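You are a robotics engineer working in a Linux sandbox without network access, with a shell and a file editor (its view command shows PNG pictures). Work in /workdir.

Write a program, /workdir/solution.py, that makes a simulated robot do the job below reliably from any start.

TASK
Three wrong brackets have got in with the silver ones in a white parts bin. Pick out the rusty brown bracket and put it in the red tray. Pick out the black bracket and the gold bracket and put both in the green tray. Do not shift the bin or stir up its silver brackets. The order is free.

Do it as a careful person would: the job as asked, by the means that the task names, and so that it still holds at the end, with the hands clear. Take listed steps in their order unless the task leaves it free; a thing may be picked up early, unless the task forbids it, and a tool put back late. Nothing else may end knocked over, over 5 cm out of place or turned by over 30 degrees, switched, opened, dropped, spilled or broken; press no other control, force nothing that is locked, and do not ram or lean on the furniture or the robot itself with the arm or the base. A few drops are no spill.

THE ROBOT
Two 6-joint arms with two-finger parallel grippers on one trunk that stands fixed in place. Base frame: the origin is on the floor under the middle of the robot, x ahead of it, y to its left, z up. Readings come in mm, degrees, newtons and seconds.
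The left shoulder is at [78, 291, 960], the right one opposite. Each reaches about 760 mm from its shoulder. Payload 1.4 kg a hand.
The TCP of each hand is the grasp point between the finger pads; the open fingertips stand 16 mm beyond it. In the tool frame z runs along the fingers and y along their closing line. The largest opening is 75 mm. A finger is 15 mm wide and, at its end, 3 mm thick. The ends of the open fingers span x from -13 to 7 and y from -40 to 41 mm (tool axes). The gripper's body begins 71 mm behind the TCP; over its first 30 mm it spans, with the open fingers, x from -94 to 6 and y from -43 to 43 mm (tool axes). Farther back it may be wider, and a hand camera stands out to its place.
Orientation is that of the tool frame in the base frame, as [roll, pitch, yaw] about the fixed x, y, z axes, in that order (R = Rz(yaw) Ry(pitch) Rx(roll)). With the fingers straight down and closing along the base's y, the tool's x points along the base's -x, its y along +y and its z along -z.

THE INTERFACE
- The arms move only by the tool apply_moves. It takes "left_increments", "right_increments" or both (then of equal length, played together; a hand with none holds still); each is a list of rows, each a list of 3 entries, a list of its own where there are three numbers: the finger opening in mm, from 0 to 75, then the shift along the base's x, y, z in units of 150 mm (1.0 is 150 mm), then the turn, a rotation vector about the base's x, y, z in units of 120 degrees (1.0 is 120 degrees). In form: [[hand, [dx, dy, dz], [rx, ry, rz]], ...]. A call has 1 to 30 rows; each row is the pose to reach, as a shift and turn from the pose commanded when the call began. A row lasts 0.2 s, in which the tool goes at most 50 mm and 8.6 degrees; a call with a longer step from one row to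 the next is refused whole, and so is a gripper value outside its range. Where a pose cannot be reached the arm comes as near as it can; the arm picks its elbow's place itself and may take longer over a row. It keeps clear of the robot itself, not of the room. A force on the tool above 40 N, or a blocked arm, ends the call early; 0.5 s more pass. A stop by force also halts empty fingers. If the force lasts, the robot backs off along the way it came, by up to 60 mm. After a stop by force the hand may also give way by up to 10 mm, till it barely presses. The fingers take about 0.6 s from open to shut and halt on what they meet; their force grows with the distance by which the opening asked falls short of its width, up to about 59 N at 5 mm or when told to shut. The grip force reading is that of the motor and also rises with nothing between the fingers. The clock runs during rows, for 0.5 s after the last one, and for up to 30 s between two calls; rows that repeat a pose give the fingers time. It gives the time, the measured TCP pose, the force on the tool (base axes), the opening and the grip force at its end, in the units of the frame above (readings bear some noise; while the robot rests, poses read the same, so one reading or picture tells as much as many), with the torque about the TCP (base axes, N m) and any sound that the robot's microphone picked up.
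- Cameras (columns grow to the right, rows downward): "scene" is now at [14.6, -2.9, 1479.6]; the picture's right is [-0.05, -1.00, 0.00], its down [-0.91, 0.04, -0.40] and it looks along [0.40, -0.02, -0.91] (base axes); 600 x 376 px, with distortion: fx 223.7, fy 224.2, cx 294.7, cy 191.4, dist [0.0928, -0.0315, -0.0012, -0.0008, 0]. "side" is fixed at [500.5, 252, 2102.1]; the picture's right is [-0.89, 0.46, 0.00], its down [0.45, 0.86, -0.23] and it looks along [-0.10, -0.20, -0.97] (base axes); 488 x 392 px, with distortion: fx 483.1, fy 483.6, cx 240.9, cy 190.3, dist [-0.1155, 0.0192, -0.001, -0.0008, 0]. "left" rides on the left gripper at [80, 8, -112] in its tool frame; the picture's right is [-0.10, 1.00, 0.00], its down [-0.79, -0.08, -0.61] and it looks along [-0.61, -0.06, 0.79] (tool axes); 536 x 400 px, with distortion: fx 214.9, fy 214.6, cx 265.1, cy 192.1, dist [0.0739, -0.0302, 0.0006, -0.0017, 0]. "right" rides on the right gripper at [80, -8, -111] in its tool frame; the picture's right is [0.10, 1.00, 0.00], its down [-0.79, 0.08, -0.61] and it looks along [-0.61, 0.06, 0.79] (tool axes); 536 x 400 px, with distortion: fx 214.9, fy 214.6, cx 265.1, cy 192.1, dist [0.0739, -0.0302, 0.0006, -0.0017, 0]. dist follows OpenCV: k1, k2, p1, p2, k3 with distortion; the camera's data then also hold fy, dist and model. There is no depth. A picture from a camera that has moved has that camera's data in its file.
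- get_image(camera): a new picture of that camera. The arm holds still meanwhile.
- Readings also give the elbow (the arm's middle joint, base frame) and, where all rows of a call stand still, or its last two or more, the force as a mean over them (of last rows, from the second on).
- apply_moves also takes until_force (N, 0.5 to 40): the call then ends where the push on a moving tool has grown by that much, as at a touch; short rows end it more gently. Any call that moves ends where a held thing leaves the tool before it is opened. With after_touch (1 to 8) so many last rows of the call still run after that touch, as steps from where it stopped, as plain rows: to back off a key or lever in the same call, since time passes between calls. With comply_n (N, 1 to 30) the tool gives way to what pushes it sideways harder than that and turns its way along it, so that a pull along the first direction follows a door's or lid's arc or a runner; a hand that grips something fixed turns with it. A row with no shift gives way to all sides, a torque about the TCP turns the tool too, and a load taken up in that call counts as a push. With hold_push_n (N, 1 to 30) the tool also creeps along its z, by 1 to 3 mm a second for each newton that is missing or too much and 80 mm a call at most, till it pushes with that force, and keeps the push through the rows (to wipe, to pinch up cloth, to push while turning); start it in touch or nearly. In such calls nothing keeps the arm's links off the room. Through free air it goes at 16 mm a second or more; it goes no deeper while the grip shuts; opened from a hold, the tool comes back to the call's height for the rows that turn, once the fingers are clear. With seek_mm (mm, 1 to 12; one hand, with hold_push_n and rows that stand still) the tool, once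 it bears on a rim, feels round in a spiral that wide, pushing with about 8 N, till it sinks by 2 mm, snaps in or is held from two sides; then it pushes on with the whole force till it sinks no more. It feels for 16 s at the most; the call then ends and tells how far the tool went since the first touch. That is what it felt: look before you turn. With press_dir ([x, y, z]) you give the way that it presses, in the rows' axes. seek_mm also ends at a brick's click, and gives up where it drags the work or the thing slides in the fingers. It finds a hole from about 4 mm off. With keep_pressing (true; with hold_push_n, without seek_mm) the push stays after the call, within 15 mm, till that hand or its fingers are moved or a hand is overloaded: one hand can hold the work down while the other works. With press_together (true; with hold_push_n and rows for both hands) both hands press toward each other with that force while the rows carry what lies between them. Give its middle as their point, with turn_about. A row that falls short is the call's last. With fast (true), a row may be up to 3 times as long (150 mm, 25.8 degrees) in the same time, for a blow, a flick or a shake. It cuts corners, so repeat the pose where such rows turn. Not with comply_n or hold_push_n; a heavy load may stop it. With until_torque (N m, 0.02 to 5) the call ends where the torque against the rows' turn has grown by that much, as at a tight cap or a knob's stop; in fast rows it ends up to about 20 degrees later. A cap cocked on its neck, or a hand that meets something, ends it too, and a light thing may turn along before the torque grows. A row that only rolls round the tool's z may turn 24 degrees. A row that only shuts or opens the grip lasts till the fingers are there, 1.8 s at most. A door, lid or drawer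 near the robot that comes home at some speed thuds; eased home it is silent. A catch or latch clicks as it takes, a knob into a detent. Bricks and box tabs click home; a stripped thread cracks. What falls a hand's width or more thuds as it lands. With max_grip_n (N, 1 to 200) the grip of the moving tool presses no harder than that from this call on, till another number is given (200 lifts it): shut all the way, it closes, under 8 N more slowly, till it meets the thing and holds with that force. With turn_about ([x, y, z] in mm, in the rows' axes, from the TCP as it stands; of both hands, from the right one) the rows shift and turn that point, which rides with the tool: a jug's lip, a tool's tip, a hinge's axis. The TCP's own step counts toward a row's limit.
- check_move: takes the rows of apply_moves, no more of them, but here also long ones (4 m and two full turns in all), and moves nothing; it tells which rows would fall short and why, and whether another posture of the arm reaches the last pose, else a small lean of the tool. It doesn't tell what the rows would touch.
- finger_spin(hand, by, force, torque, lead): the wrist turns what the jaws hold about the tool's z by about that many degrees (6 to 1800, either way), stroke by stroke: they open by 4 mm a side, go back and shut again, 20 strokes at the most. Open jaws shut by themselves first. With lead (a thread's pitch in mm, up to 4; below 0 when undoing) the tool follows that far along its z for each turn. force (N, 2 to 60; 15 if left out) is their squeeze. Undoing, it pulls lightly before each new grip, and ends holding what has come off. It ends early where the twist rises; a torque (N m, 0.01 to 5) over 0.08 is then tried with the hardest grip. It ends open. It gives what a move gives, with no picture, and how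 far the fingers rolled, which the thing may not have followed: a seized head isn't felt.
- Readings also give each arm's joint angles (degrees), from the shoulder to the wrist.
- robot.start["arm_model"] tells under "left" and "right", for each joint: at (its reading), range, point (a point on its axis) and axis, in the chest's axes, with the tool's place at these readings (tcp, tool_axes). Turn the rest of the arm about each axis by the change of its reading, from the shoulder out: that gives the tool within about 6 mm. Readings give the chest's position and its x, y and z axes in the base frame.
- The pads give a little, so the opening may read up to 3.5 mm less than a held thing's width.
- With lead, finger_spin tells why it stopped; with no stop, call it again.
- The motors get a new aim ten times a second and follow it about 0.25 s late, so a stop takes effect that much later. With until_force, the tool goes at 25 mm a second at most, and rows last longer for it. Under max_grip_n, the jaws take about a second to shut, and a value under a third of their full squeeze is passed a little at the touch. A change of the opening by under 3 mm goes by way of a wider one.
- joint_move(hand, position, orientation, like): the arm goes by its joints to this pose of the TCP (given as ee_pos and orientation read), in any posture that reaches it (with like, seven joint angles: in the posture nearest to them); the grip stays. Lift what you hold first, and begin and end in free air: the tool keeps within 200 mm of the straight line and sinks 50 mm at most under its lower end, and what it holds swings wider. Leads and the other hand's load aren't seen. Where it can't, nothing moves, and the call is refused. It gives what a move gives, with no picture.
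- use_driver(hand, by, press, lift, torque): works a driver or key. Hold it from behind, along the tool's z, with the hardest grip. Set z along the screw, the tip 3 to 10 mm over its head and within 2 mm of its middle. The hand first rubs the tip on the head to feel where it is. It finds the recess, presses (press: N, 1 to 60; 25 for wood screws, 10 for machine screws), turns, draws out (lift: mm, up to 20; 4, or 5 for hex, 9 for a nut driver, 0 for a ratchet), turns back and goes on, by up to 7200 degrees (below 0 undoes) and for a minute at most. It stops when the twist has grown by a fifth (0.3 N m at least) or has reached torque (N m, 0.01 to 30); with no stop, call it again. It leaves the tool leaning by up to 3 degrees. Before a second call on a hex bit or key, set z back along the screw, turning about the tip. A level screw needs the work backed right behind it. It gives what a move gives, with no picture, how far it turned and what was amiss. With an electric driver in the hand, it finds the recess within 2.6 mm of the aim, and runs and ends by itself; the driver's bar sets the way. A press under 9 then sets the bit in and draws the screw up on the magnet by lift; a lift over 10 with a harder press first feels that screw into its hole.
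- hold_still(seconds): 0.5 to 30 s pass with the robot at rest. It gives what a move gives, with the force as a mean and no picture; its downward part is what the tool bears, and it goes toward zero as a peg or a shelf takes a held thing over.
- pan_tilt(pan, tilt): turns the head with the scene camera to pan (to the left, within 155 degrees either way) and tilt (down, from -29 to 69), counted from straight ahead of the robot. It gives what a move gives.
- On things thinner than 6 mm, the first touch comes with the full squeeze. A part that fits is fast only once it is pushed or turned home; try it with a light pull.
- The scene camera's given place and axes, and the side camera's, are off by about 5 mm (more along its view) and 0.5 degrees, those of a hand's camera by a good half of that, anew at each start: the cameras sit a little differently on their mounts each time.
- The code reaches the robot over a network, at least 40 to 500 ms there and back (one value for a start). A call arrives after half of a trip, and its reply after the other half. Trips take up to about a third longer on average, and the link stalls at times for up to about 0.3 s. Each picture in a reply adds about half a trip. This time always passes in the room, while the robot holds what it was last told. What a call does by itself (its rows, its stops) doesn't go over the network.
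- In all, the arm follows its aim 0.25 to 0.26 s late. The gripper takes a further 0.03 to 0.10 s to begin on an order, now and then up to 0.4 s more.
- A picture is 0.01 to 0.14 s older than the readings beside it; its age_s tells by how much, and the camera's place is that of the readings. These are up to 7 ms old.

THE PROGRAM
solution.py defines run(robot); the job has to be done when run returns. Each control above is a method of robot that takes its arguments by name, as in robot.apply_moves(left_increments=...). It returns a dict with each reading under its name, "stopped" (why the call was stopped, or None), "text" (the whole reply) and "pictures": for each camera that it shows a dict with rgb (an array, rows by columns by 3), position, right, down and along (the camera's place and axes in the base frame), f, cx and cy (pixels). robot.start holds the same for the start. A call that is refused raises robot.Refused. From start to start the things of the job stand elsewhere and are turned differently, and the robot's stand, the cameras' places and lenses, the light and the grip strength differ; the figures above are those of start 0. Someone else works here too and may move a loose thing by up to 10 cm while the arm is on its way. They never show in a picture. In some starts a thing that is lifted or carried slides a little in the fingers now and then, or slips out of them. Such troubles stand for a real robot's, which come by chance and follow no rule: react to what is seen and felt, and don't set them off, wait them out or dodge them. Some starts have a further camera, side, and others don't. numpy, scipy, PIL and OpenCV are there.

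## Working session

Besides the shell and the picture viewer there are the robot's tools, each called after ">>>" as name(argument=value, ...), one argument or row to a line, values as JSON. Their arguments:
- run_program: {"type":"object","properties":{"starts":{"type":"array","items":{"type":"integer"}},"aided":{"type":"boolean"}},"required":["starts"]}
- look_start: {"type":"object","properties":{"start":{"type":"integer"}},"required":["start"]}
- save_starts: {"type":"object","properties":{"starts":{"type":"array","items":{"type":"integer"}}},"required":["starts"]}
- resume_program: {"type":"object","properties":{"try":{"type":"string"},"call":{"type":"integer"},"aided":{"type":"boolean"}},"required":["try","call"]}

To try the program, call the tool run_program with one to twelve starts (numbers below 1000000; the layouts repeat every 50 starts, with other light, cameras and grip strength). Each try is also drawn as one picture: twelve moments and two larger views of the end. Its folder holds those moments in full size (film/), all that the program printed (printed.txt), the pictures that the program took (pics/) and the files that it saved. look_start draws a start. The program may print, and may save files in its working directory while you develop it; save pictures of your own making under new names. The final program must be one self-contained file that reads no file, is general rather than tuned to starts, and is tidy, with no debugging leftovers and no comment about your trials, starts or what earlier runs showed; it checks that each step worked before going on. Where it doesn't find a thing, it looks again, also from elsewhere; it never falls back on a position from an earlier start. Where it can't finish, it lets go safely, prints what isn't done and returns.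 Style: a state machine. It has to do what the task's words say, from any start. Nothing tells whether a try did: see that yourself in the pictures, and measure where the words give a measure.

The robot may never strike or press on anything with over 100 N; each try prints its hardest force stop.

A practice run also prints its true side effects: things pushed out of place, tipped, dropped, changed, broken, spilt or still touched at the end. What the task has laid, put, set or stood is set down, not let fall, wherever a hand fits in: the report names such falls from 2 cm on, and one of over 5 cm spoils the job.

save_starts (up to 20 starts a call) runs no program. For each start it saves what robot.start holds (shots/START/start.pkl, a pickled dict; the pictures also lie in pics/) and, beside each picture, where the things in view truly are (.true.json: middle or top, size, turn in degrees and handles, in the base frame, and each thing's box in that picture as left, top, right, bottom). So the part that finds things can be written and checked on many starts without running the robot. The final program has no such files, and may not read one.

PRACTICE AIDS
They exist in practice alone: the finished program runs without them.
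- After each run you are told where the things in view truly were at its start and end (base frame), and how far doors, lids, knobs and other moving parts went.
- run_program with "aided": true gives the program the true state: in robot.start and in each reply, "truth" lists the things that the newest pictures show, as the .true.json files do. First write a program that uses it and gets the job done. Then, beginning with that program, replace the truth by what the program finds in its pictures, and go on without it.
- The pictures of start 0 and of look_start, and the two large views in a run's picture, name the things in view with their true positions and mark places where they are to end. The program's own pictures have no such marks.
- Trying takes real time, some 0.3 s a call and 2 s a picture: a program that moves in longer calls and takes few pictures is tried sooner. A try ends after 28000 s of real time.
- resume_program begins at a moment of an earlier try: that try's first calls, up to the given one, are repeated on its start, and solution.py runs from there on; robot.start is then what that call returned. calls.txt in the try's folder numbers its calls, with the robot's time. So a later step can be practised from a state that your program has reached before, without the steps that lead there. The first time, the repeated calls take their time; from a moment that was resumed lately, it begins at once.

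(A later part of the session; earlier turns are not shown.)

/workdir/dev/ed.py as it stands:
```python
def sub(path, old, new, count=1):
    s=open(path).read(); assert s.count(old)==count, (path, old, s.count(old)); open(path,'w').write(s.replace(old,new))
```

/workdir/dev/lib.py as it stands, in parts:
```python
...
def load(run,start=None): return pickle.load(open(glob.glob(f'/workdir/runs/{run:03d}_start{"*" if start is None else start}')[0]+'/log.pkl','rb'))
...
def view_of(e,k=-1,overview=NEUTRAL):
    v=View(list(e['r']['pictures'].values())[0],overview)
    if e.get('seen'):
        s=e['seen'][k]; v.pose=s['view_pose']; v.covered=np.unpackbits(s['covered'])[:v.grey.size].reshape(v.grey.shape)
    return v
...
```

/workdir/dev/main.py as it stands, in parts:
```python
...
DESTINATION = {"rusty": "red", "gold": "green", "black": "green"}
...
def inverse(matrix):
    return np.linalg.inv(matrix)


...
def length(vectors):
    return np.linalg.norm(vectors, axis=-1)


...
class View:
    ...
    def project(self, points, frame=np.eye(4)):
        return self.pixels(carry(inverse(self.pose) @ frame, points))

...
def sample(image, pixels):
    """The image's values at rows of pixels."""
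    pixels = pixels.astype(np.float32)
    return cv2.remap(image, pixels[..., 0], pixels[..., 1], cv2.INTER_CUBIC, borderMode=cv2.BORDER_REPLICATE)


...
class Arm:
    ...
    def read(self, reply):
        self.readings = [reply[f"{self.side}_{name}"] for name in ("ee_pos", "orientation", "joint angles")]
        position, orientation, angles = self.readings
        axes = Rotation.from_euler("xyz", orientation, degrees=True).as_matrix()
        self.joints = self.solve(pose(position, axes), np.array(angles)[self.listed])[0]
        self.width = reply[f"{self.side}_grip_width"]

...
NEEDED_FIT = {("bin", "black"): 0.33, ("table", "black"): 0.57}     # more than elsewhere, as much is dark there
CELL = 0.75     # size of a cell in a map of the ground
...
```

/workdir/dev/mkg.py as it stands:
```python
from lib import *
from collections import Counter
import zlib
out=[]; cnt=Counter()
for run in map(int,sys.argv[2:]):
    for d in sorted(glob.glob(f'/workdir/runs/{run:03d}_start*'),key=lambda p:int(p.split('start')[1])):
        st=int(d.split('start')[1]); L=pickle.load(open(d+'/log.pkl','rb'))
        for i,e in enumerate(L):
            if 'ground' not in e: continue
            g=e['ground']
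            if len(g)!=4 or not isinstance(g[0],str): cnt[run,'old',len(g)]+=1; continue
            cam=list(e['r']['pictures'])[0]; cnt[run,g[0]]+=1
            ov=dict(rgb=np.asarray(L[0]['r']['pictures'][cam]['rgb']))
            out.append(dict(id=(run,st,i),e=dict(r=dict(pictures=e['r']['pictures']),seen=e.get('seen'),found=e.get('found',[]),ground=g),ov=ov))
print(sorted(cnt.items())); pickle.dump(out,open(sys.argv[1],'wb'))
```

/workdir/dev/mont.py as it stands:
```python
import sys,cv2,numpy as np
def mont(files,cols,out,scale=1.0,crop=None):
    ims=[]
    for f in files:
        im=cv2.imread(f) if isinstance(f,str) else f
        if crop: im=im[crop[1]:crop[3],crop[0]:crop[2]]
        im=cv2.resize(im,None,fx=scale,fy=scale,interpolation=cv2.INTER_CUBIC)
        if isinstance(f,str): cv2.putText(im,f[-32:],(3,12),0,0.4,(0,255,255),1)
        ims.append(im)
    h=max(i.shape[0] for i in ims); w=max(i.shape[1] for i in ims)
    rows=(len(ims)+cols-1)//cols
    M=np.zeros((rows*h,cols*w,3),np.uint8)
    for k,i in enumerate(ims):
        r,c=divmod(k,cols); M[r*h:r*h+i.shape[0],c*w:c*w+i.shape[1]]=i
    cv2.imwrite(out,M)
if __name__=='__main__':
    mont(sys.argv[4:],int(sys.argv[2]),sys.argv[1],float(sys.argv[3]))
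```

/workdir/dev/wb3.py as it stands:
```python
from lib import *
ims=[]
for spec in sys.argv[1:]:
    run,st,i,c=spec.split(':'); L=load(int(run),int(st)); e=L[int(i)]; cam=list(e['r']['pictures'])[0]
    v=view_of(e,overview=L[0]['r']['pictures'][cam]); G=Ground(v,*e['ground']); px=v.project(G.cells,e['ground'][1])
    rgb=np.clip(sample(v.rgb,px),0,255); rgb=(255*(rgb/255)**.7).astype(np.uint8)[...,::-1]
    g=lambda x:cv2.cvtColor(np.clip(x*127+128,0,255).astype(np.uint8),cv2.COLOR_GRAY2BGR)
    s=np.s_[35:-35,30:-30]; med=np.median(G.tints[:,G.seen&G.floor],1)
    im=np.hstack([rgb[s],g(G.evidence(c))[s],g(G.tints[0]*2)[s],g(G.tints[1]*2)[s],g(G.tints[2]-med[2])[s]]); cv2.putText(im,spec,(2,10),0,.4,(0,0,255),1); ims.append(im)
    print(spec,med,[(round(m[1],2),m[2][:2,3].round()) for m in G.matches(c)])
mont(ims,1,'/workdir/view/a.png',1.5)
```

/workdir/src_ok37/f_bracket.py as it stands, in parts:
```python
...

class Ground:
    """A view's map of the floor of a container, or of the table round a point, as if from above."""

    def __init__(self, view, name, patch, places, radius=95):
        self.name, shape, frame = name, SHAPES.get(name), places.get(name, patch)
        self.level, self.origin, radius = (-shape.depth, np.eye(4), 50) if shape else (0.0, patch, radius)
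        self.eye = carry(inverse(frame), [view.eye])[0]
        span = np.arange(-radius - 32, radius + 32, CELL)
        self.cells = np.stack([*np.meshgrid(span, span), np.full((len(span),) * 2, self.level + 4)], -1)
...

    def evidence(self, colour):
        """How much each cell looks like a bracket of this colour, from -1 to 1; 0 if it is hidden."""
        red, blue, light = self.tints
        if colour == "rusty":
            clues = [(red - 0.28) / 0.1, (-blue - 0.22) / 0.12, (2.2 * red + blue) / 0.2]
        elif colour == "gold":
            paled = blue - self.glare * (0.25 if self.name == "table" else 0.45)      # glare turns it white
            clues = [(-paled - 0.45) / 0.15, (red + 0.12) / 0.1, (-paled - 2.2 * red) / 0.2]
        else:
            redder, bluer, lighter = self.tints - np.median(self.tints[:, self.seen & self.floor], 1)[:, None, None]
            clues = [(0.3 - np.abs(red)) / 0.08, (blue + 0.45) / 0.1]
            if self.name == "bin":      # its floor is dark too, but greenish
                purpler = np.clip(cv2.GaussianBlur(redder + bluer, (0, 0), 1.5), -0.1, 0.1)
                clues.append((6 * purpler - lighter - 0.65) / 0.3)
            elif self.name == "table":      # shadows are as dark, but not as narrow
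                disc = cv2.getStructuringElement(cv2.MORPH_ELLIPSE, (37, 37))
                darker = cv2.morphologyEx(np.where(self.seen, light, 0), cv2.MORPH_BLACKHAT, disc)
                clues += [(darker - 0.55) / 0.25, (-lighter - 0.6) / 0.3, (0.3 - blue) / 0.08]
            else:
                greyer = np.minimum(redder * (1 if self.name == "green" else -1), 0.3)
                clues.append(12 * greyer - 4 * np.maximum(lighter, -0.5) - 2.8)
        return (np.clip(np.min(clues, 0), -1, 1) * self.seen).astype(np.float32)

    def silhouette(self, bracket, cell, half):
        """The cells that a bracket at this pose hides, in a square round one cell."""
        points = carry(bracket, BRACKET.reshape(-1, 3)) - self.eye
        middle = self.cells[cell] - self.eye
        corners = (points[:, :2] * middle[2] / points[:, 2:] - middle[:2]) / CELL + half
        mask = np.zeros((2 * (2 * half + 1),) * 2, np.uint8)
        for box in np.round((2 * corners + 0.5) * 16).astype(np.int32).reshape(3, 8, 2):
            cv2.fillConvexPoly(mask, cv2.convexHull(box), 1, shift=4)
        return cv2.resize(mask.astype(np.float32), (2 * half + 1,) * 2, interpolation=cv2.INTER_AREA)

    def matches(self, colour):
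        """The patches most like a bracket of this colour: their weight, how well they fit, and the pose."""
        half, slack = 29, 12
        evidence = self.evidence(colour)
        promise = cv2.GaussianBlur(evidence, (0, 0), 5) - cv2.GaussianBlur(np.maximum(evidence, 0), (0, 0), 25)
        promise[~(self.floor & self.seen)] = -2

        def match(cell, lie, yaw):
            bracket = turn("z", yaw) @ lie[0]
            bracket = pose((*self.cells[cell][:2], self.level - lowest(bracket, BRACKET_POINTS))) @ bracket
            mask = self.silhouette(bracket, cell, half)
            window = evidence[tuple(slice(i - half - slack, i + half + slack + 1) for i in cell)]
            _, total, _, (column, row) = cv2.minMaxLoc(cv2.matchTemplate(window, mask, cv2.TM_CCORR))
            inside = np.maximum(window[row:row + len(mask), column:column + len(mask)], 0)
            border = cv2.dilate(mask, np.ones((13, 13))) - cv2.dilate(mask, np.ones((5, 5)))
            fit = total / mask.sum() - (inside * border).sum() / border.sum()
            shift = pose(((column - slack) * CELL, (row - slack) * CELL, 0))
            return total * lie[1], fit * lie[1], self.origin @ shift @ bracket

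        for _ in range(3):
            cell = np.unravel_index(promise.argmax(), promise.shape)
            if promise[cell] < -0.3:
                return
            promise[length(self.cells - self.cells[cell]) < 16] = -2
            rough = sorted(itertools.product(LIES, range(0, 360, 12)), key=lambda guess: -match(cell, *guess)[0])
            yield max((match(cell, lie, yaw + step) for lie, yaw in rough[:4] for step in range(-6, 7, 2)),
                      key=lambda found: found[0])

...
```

```bash
cd /workdir; grep -vE "move (left|right)| q=| in bin| in red" runs/039_start132/trace.txt | cut -c1-170 | uniq -c | sed -n '/scout black/,$p' | head -60; echo ------; grep -vE "move (left|right)| q=| in bin" runs/039_start134/trace.txt | cut -c1-150 | uniq -c | sed -n '9,62p'
```

```text
      1 [115 t=264.3] scout black left w=23.3
      1 [115 t=264.3] locate black left w=23.3
      1 [117 t=269.5] approach black left w=23.3
      1 [118 t=274.2] confirm black left w=23.3
      1 [119 t=274.2] grasp black left w=23.3
      1     steer bin 11.0 True [ 0.2 -1.2  3.6 -0.3 -0.3 -0.1]
      1     steer bin 0 True [ 0.3  0.2 -0.3 -0.0  0.1  0.0]
      1 [126 t=284.0] deliver black left w=13.5
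      1   FAULT drop black row 7 of 17 
      1 [128 t=290.2] recover black left w=0.0
      1 [129 t=292.7] choose black left w=22.7
      1 [129 t=292.7] scout black left w=22.7
      1 [129 t=292.7] locate black left w=22.7
      1       black in table: [(542, 0.51, [507.9, 85.4, 784.5], 38, 1.0), (460, 0.43, [510.2, 86.9, 784.5], 38, 1.0)]
      1       gold in green: [(396, 0.46, [-20.5, -0.2, -19.5], 70, 1.0), (401, 0.47, [-20.5, -0.2, -19.5], 68, 1.0)]
      1       black in green: []
      1       gold in green: [(778, 0.83, [-19.8, 1.2, -19.5], -98, 1.0), (772, 0.84, [-19.8, 1.2, -19.5], -98, 1.0)]
      1       black in green: []
      1       gold in green: [(835, 0.87, [-21.2, 2.0, -19.5], -98, 1.0), (690, 0.73, [-20.5, 5.8, -19.5], 84, 1.0), (383, 0.36, [-22.8, -7.8, -19.9], -98, 0.9)]
      1       black in green: []
      1       gold in green: [(544, 0.49, [-19.0, 4.2, -19.5], -96, 1.0), (541, 0.48, [-19.0, 5.0, -19.5], -96, 1.0)]
      1       black in green: []
      1       black in table: [(532, 0.74, [506.9, 86.9, 787.0], -142, 0.0), (206, 0.1, [620.2, 210.6, 784.5], 106, 1.0)]
      1 [150 t=356.7] approach black left w=22.7
      1 [152 t=367.8] confirm black left w=31.0
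      1       black in table: [(217, 0.6, [504.9, 83.4, 787.0], -144, 0.0)]
      1 [153 t=367.8] grasp black left w=31.0
      1     steer table 11.0 True [-0.8  0.7 -0.2  0.1  0.1 -0.1]
      1     steer table 0 True [ 0.0  0.0 -0.4  0.0 -0.1 -0.1]
      1 [157 t=375.4] deliver black left w=8.0
      1     steer green 34.0 True [ 0.3  1.6 -1.3  0.1 -0.1 -0.1]
      1 [164 t=390.7] set_down black left w=8.0
      1 [168 t=396.6] locate black left w=30.9
      1       gold in green: [(421, 0.41, [-20.5, -0.2, -19.5], -100, 1.0), (438, 0.44, [-19.8, 3.5, -19.5], -100, 1.0)]
      1       black in green: []
      1       gold in green: [(814, 0.85, [-19.8, 1.2, -19.5], -96, 1.0), (813, 0.87, [-19.8, 1.2, -19.5], -96, 1.0)]
      1       black in green: []
      1       gold in green: [(846, 0.88, [-21.2, 2.0, -19.5], -98, 1.0), (770, 0.79, [-21.2, 4.2, -19.5], -98, 1.0)]
      1       black in green: []
      1       gold in green: [(573, 0.51, [-19.0, 4.2, -19.5], -96, 1.0), (569, 0.5, [-19.0, 4.2, -19.5], -96, 1.0)]
      1       black in green: []
      1       black in table: []
      1       black in table: [(389, 0.33, [628.5, 290.0, 784.5], -172, 1.0), (62, 0.05, [619.5, 106.3, 784.5], -120, 1.0)]
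      1       black in table: [(254, 0.18, [617.7, 290.1, 784.1], 60, 0.9)]
      4       black in table: []
      1 [210 t=513.1] choose black left w=30.9
      1 [212 t=524.0] scout black right w=30.5
      1 [213 t=525.7] locate black right w=23.7
      1       gold in green: [(425, 0.37, [-22.0, 3.5, -19.5], -100, 1.0), (326, 0.33, [-22.8, -4.0, -19.5], 96, 1.0)]
      1       black in green: []
      1       gold in green: [(674, 0.62, [-22.0, 5.0, -19.5], -98, 1.0), (646, 0.58, [-22.8, 1.2, -19.5], -100, 1.0)]
      1       black in green: []
      1       gold in green: [(694, 0.63, [-20.5, 3.5, -19.5], -100, 1.0), (589, 0.53, [-21.2, -1.0, -19.5], -98, 1.0)]
      1       black in green: []
      1       gold in green: [(666, 0.61, [-22.0, 4.2, -19.5], -100, 1.0), (595, 0.53, [-22.8, 0.5, -19.5], -100, 1.0)]
      1       black in green: []
      4       black in table: []
      1 [249 t=633.2] choose black right w=23.7
      1 [250 t=640.9] scout black left w=30.9
      1 [251 t=642.5] locate black left w=23.1
------
      1     steer bin 0 True [-1.7  0.6 -0.1  0.0  0.2  0.2]
      1 [20 t=46.9] deliver rusty right w=13.3
      1   FAULT drop rusty row 10 of 18 
      1 [22 t=53.3] recover rusty right w=0.2
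      1 [23 t=55.1] choose rusty right w=22.9
      1 [23 t=55.1] scout rusty right w=22.9
      1 [23 t=55.1] locate rusty right w=22.9
      1       rusty in red: [(666, 0.76, [35.8, 8.0, -19.5], 106, 1.0), (450, 0.41, [37.2, 2.0, -19.5], 106, 1.0), (336, 0.26, [35.0, 15.5, -19.5], -92, 1.0)]
      1 [25 t=60.5] approach rusty right w=22.9
      1 [27 t=69.4] confirm rusty right w=19.0
      1       rusty in red: [(411, 0.67, [37.2, -4.0, -19.5], 112, 1.0)]
      1 [28 t=69.4] grasp rusty right w=19.0
      1     steer red 11.0 True [-0.4  0.3 -0.7 -0.4  0.7 -0.3]
      1     steer red 0 True [-0.0  0.3  0.3 -0.2  0.1  0.2]
      1 [34 t=78.9] choose rusty right w=18.6
      1 [35 t=81.7] scout rusty right w=18.6
      1 [36 t=83.5] locate rusty right w=23.0
      1       rusty in red: [(588, 0.69, [40.2, 3.5, -19.5], 78, 1.0), (360, 0.36, [39.5, -1.8, -19.9], -100, 0.9), (371, 0.29, [46.2, 11.0, -19.5], -126, 1.0
      1 [38 t=89.3] approach rusty right w=23.0
      1 [38 t=89.3] choose rusty right w=23.0
      1 [39 t=95.5] scout gold left w=75.1
      1 [44 t=113.2] locate gold left w=23.3
      1 [46 t=117.7] approach gold left w=23.3
      1 [47 t=126.5] confirm gold left w=23.3
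      1 [48 t=126.5] grasp gold left w=23.3
      1     steer bin 11.0 True [-1.4  0.7 -3.6  0.2  0.2 -0.1]
      1     steer bin 0 True [ 0.1 -1.1  1.6 -0.2 -0.1 -0.0]
      1 [53 t=136.6] deliver gold left w=13.6
      1   FAULT drop gold row 4 of 7 lifting
      1 [54 t=140.0] recover gold left w=0.1
      1 [55 t=141.9] choose gold left w=22.9
      1 [56 t=143.3] scout gold left w=22.9
      1 [56 t=143.3] locate gold left w=22.9
      1 [58 t=147.3] approach gold left w=22.9
      1 [59 t=154.7] confirm gold left w=22.9
      1 [60 t=154.7] grasp gold left w=22.9
      1     steer bin 11.0 True [ 0.4 -0.1  1.2 -0.0 -0.3 -0.2]
      1     steer bin 0 True [-0.0 -0.7 -0.7 -0.3 -0.3 -0.3]
      1 [69 t=167.6] deliver gold left w=13.6
      1     steer green 34.0 True [ 1.3  0.7  2.9 -0.2 -0.7 -0.0]
      1 [73 t=176.1] set_down gold left w=13.5
      1 [77 t=183.3] locate gold left w=23.4
      1       gold in green: [(473, 0.58, [21.5, -0.2, -19.5], 102, 1.0), (477, 0.6, [21.5, -0.2, -19.5], 104, 1.0)]
      1 [80 t=189.1] choose gold left w=23.4
      1 [80 t=189.1] scout black left w=23.4
      1 [80 t=189.1] locate black left w=23.4
      1 [82 t=194.1] approach black left w=23.4
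      1 [83 t=199.7] confirm black left w=23.4
      1 [84 t=199.7] grasp black left w=23.4
      1     steer bin 11.0 True [-1.7  0.0 -0.1  0.2  0.0 -0.1]
      1     steer bin 0 True [-1.2 -1.4 -0.6 -0.0  0.3 -0.2]
      1 [89 t=208.7] deliver black left w=13.4
      1   FAULT drop black row 10 of 20 
      1 [91 t=216.2] recover black left w=0.1
```

```bash
cd /workdir/dev; export OMP_NUM_THREADS=1 OPENBLAS_NUM_THREADS=1; python - <<'E'
from lib import *
L=load(39,132); print([i for i,e in enumerate(L) if 'ground' in e and e['ground'][0]=='green' and i>168])
E
python wb3.py 39:132:170:black 39:132:172:black 39:132:174:black 39:132:176:black
```

```text
[170, 172, 175, 177, 214, 216, 220, 223, 252, 254, 257, 259]
39:132:170:black [-0.47 -0.37  4.38] [(np.float32(0.0), array([56.00, 28.00]))]
39:132:172:black [-0.32 -0.27  4.33] []Traceback (most recent call last):
  File "/workdir/dev/wb3.py", line 4, in <module>
    run,st,i,c=spec.split(':'); L=load(int(run),int(st)); e=L[int(i)]; cam=list(e['r']['pictures'])[0]
                                                                           ~~~~~~~~~~~~~~~~~~~~~~~~^^^
IndexError: list index out of range
```

View /workdir/view/a.png

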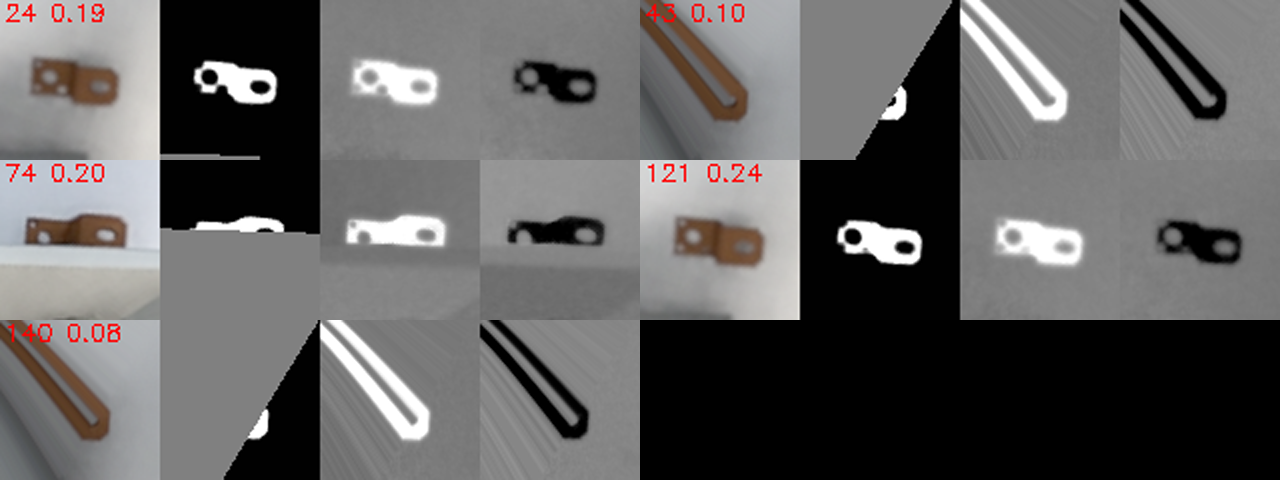

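```bash
cd /workdir/dev; export OMP_NUM_THREADS=1 OPENBLAS_NUM_THREADS=1; sed -i 's/,1.5)$/,1.3)/' wb3.py; python wb3.py 39:132:170:black 39:132:172:black 39:132:175:black 39:132:216:black
```

```text
39:132:170:black [-0.47 -0.37  4.38] [(np.float32(0.0), array([56.00, 28.00]))]
39:132:172:black [-0.32 -0.27  4.33] []
39:132:175:black [-0.53 -0.38  3.97] []
39:132:216:black [-0.53 -0.42  4.36] [(np.float32(0.0), array([-43.00,  28.00]))]
```

View /workdir/view/a.png

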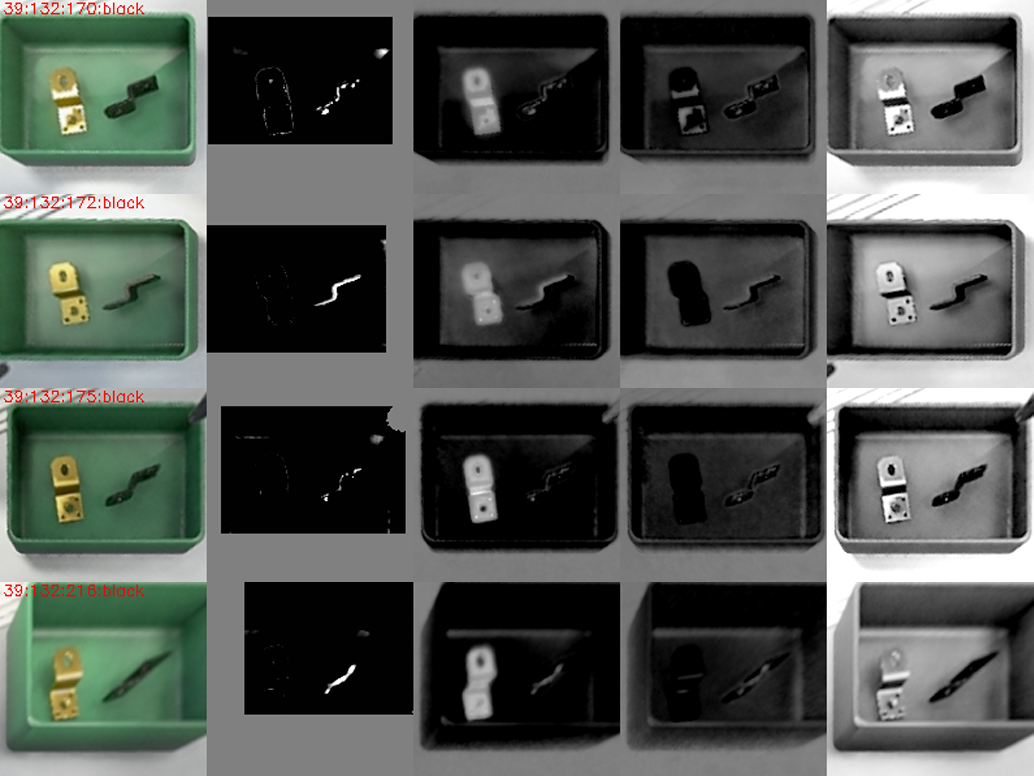

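```bash
cd /workdir; cp src/f_bracket.py dev/f_old.py.txt; PYTHONPATH=dev python - <<'E'
from ed import sub
p='src/f_bracket.py'
s=open(p).read()
a=s.index('    def evidence(self, colour):'); b=s.index('    def silhouette(')
s=s[:a]+'''    def evidence(self, colour):
        """How much each cell looks like a bracket of this colour, from -1 to 1; 0 if it is hidden."""
        red, blue, _ = self.tints
        if self.name == "table":        # it is grey, and so bright that it pales the colours on it
            red, blue, _ = 1.6 * self.contrasts()
        if colour == "rusty":
            likeness = np.min([(red - 0.28) / 0.1, (-blue - 0.22) / 0.12, (2.2 * red + blue) / 0.2], 0)
        elif colour == "gold":
            paled = blue - self.glare * (0.25 if self.name == "table" else 0.45)      # glare turns it white
            likeness = np.min([(-paled - 0.45) / 0.15, (red + 0.12) / 0.1, (-paled - 2.2 * red) / 0.2], 0)
        else:
            likeness = self.blackness()
        if colour != "black" or self.name in DESTINATION.values():      # fill the bracket's holes
            likeness = cv2.morphologyEx(likeness, cv2.MORPH_CLOSE, disc(11))
        return (np.clip(likeness, -1, 1) * self.seen).astype(np.float32)

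    def contrasts(self):
        """How much redder, bluer and lighter than the floor each cell is."""
        return self.tints - np.median(self.tints[:, self.seen & self.floor], 1)[:, None, None]

    def blackness(self):
        (red, blue, light), (redder, bluer, lighter) = self.tints, self.contrasts()
        grey = np.minimum((0.3 - np.abs(red)) / 0.08, (blue + 0.45) / 0.1)
        if self.name == "bin":      # its floor is dark too, but greenish
            purpler = np.clip(cv2.GaussianBlur(redder + bluer, (0, 0), 1.5), -0.1, 0.1)
            return np.minimum(grey, (6 * purpler - lighter - 0.65) / 0.3)
        # Shadows are as dark, but not as narrow.
        narrow = (cv2.morphologyEx(np.where(self.seen, light, 0), cv2.MORPH_BLACKHAT, disc(37)) - 0.55) / 0.25
        dark = np.minimum(narrow, (-lighter - 0.6) / 0.3)
        if self.name == "table":
            return np.min([grey, dark, (0.3 - blue) / 0.08], 0)
        # In a tray it is greyer than the floor, unless it stands on edge and mirrors that.
        greyer = np.minimum(redder * (1 if self.name == "green" else -1), 0.3)
        mirroring = np.min([dark, (0.15 - red) / 0.08, np.where(self.floor, 1, -1)], 0)
        return np.maximum(np.minimum(grey, 12 * greyer - 4 * np.maximum(lighter, -0.5) - 2.8), mirroring)

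'''+s[b:]
open(p,'w').write(s)
sub(p,'''class Ground:''','''def disc(size):
    return cv2.getStructuringElement(cv2.MORPH_ELLIPSE, (size, size))


class Ground:''')
sub(p,'promise[cell] < -0.3','promise[cell] < -0.6')
E
cd dev; cat > evg.py <<'E'
from lib import *
import time
tag,part=sys.argv[1],int(sys.argv[2]); kinds=sys.argv[3].split(',')
if tag=='old':
    exec(open('f_old.py.txt').read(),main.__dict__)
out={}
for f in sys.argv[4:]:
  D=pickle.load(open(f,'rb'))
  for o in [o for o in D if o['e']['ground'][0] in kinds][part::2]:
    e=o['e']; G=main.Ground(view_of(e,overview=o['ov']),*e['ground'])
    if np.count_nonzero(G.seen&G.floor)<500: continue
    for c in ('rusty','gold','black'):
        t=time.process_time(); out[o['id'],c]=dict(g=G.name,r=e['ground'][3],m=list(G.matches(c)),t=time.process_time()-t)
  del D
pickle.dump(out,open(f'evg_{tag}_{kinds[0]}_{part}.pkl','wb'))
E
export OMP_NUM_THREADS=1 OPENBLAS_NUM_THREADS=1; python mkg.py gnorm.pkl 35 36 37 38 23 25; free -g | head -2
cat > runev.sh <<'E'
export OMP_NUM_THREADS=1 OPENBLAS_NUM_THREADS=1
python -c "import lib"
python evg.py $1 0 $2 gslip.pkl gnorm.pkl & sleep 3; python evg.py $1 1 $2 gslip.pkl gnorm.pkl; wait
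E
time (bash runev.sh old table; bash runev.sh new table; bash runev.sh old green,red; bash runev.sh new green,red)
```

```text
[((23, 'bin'), 73), ((23, 'green'), 33), ((23, 'red'), 24), ((25, 'bin'), 10), ((25, 'green'), 6), ((25, 'red'), 6), ((25, 'table'), 7), ((35, 'bin'), 36), ((35, 'green'), 12), ((35, 'red'), 12), ((36, 'bin'), 44), ((36, 'green'), 16), ((36, 'red'), 14), ((36, 'table'), 3), ((37, 'bin'), 38), ((37, 'green'), 13), ((37, 'red'), 10), ((38, 'bin'), 40), ((38, 'green'), 18), ((38, 'red'), 14), ((38, 'table'), 9)]
               total        used        free      shared  buff/cache   available
Mem:               3           0           1           0           2           3
Still running in the background as job /tmp/bash_jobs.1000/3f252dafca66 (pid 9293).
```

```bash
cd /workdir/dev; ls -la evg_*; cat /tmp/bash_jobs.1000/3f252dafca66/stderr | tail -5; cat > cmpg.py <<'E'
from lib import *
from collections import defaultdict
kind=sys.argv[1]; tags=sys.argv[2:4]
R=[{**pickle.load(open(f'evg_{t}_{kind}_0.pkl','rb')),**pickle.load(open(f'evg_{t}_{kind}_1.pkl','rb'))} for t in tags]
H=defaultdict(list); diff=[]
for k in sorted(R[0]):
    g=R[0][k]['g']; need=NEEDED_FIT.get((g,k[1]),.25)
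    top=[max([m[1] for m in r[k]['m']],default=-1) for r in R]
    best=[max([m for m in r[k]['m'] if m[1]>need],key=lambda m:m[0],default=None) for r in R]
    H[g,k[1]].append(top)
    moved=best[0] is not None and best[1] is not None and (length((best[0][2]-best[1][2])[:2,3])>4 or abs(best[0][2][:2,0]@best[1][2][:2,0])<.75)
    if (best[0] is None)!=(best[1] is None) or moved or (best[1] is None and top[1]>need-.15):
        diff.append((k,g,top,max(R[1][k]['m'] or R[0][k]['m'],key=lambda m:m[1])[2] if best[1] is None else best[1][2],moved))
bins=[-2,0,.1,.2,.25,.3,.4,.5,.6,.7,2]; print(bins)
for k,v in sorted(H.items()): print(k,*[np.histogram(np.array(v)[:,j],bins)[0] for j in (0,1)])
print('time',[np.percentile([x['t'] for x in r.values()],[50,90,100]) for r in R],len(diff))
pickle.dump(diff,open('diff.pkl','wb'))
E
cat > showd.py <<'E'
from lib import *
diff=pickle.load(open('diff.pkl','rb')); lo,hi=int(sys.argv[1]),int(sys.argv[2]); diff=sorted(diff,key=lambda d:(d[0][1],d[1],-d[2][1]))[lo:hi]; ims={}
for f in ('gslip.pkl','gnorm.pkl'):
    D={o['id']:o for o in pickle.load(open(f,'rb'))}
    for n,(k,gname,top,P,moved) in enumerate(diff):
        if k[0] not in D: continue
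        o=D[k[0]]; e=o['e']; v=view_of(e,overview=o['ov']); G=Ground(v,*e['ground']); px=v.project(G.cells,e['ground'][1])
        p=(inverse(G.origin)@P)[:2,3]; col,row=np.clip(((p-G.cells[0,0,:2])/CELL).round().astype(int),36,len(px)-36)
        rgb=np.clip(sample(v.rgb,px),0,255); rgb=(255*(rgb/255)**.7).astype(np.uint8)[...,::-1]
        ev=cv2.cvtColor(np.clip(G.evidence(k[1])*127+128,0,255).astype(np.uint8),cv2.COLOR_GRAY2BGR); s=np.s_[row-36:row+36,col-36:col+36]
        ev=ev[s].copy(); mask=G.silhouette(inverse(G.origin)@P,(row,col),36)[:72,:72]>.5; ev[mask&(cv2.erode(mask.astype(np.uint8),np.ones((3,3)))==0)]=(255,0,255)
        im=cv2.resize(np.hstack([rgb[s],ev]),None,fx=1.5,fy=1.5); cv2.putText(im,'%d:%d:%d %s %.2f>%.2f%s'%(*k[0],k[1][0],*top,'M'*int(moved)),(2,10),0,.38,(0,0,255),1); ims[n]=im
    del D
mont([ims[n] for n in sorted(ims)],6,'/workdir/view/a.png',1)
E
export OMP_NUM_THREADS=1 OPENBLAS_NUM_THREADS=1; python cmpg.py table old new
```

```text
-rw-r--r-- 1 agent agent 178839 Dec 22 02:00 evg_new_table_0.pkl
-rw-r--r-- 1 agent agent 179844 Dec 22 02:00 evg_new_table_1.pkl
-rw-r--r-- 1 agent agent 194657 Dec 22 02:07 evg_old_green_0.pkl
-rw-r--r-- 1 agent agent 192278 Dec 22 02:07 evg_old_green_1.pkl
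-rw-r--r-- 1 agent agent  87114 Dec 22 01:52 evg_old_table_0.pkl
-rw-r--r-- 1 agent agent  78767 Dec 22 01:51 evg_old_table_1.pkl
[-2, 0, 0.1, 0.2, 0.25, 0.3, 0.4, 0.5, 0.6, 0.7, 2]
('table', 'black') [99 42 11  4  5 11  9 10  7 15] [ 35 105  12   4   5  11   9  10   7  15]
('table', 'gold') [97 60 10  5  0  7  9 14  7  4] [ 17 122   9  10   6   4   3   1   6  35]
('table', 'rusty') [108  66   9   4   4   5   5  10   2   0] [ 14 157   1   3   0   1   4  14   3  16]
time [array([0.47, 1.47, 1.74]), array([1.50, 1.63, 1.83])] 64
```

```bash
cd /workdir/dev; export OMP_NUM_THREADS=1 OPENBLAS_NUM_THREADS=1; while [ ! -f /tmp/bash_jobs.1000/3f252dafca66/rc ]; do sleep 5; done; python showd.py 0 66
```

```text
Still running in the background as job /tmp/bash_jobs.1000/f878c2ba18df (pid 9665).
```

View /workdir/view/a.png

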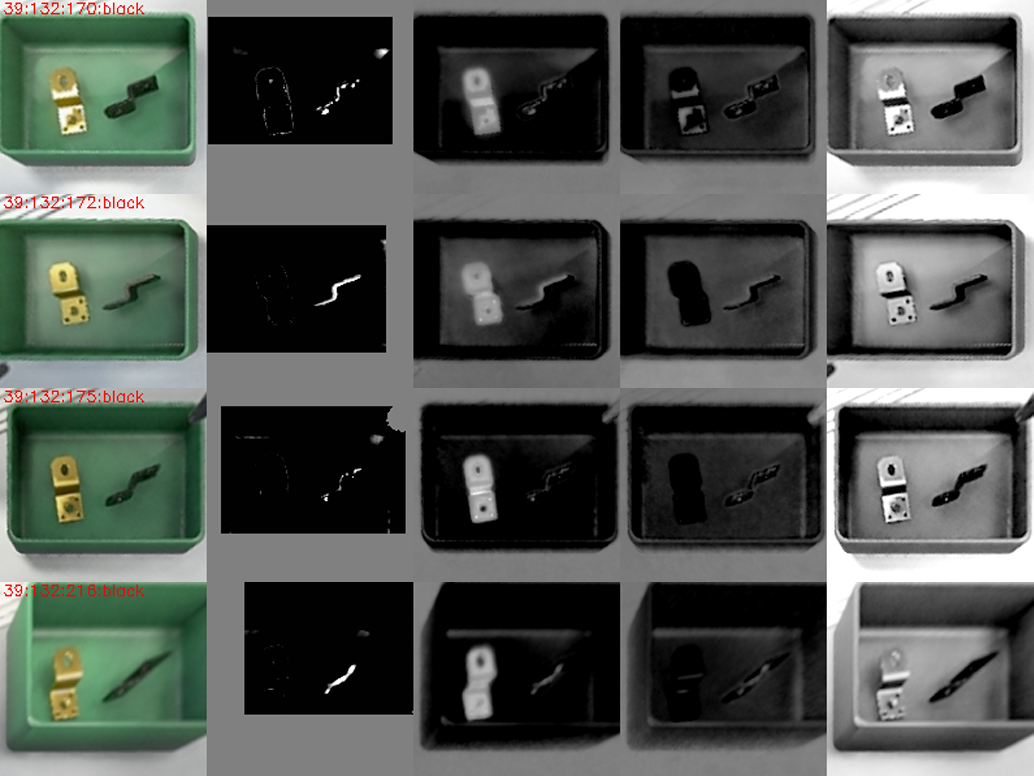

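```bash
cd /workdir/dev; for i in $(seq 60); do [ -f /tmp/bash_jobs.1000/f878c2ba18df/rc ] && break; sleep 3; done; cat /tmp/bash_jobs.1000/f878c2ba18df/{rc,stderr}; ls -la ../view/a.png
```

```text
0
-rw-r--r-- 1 agent agent 1525388 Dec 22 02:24 ../view/a.png
```

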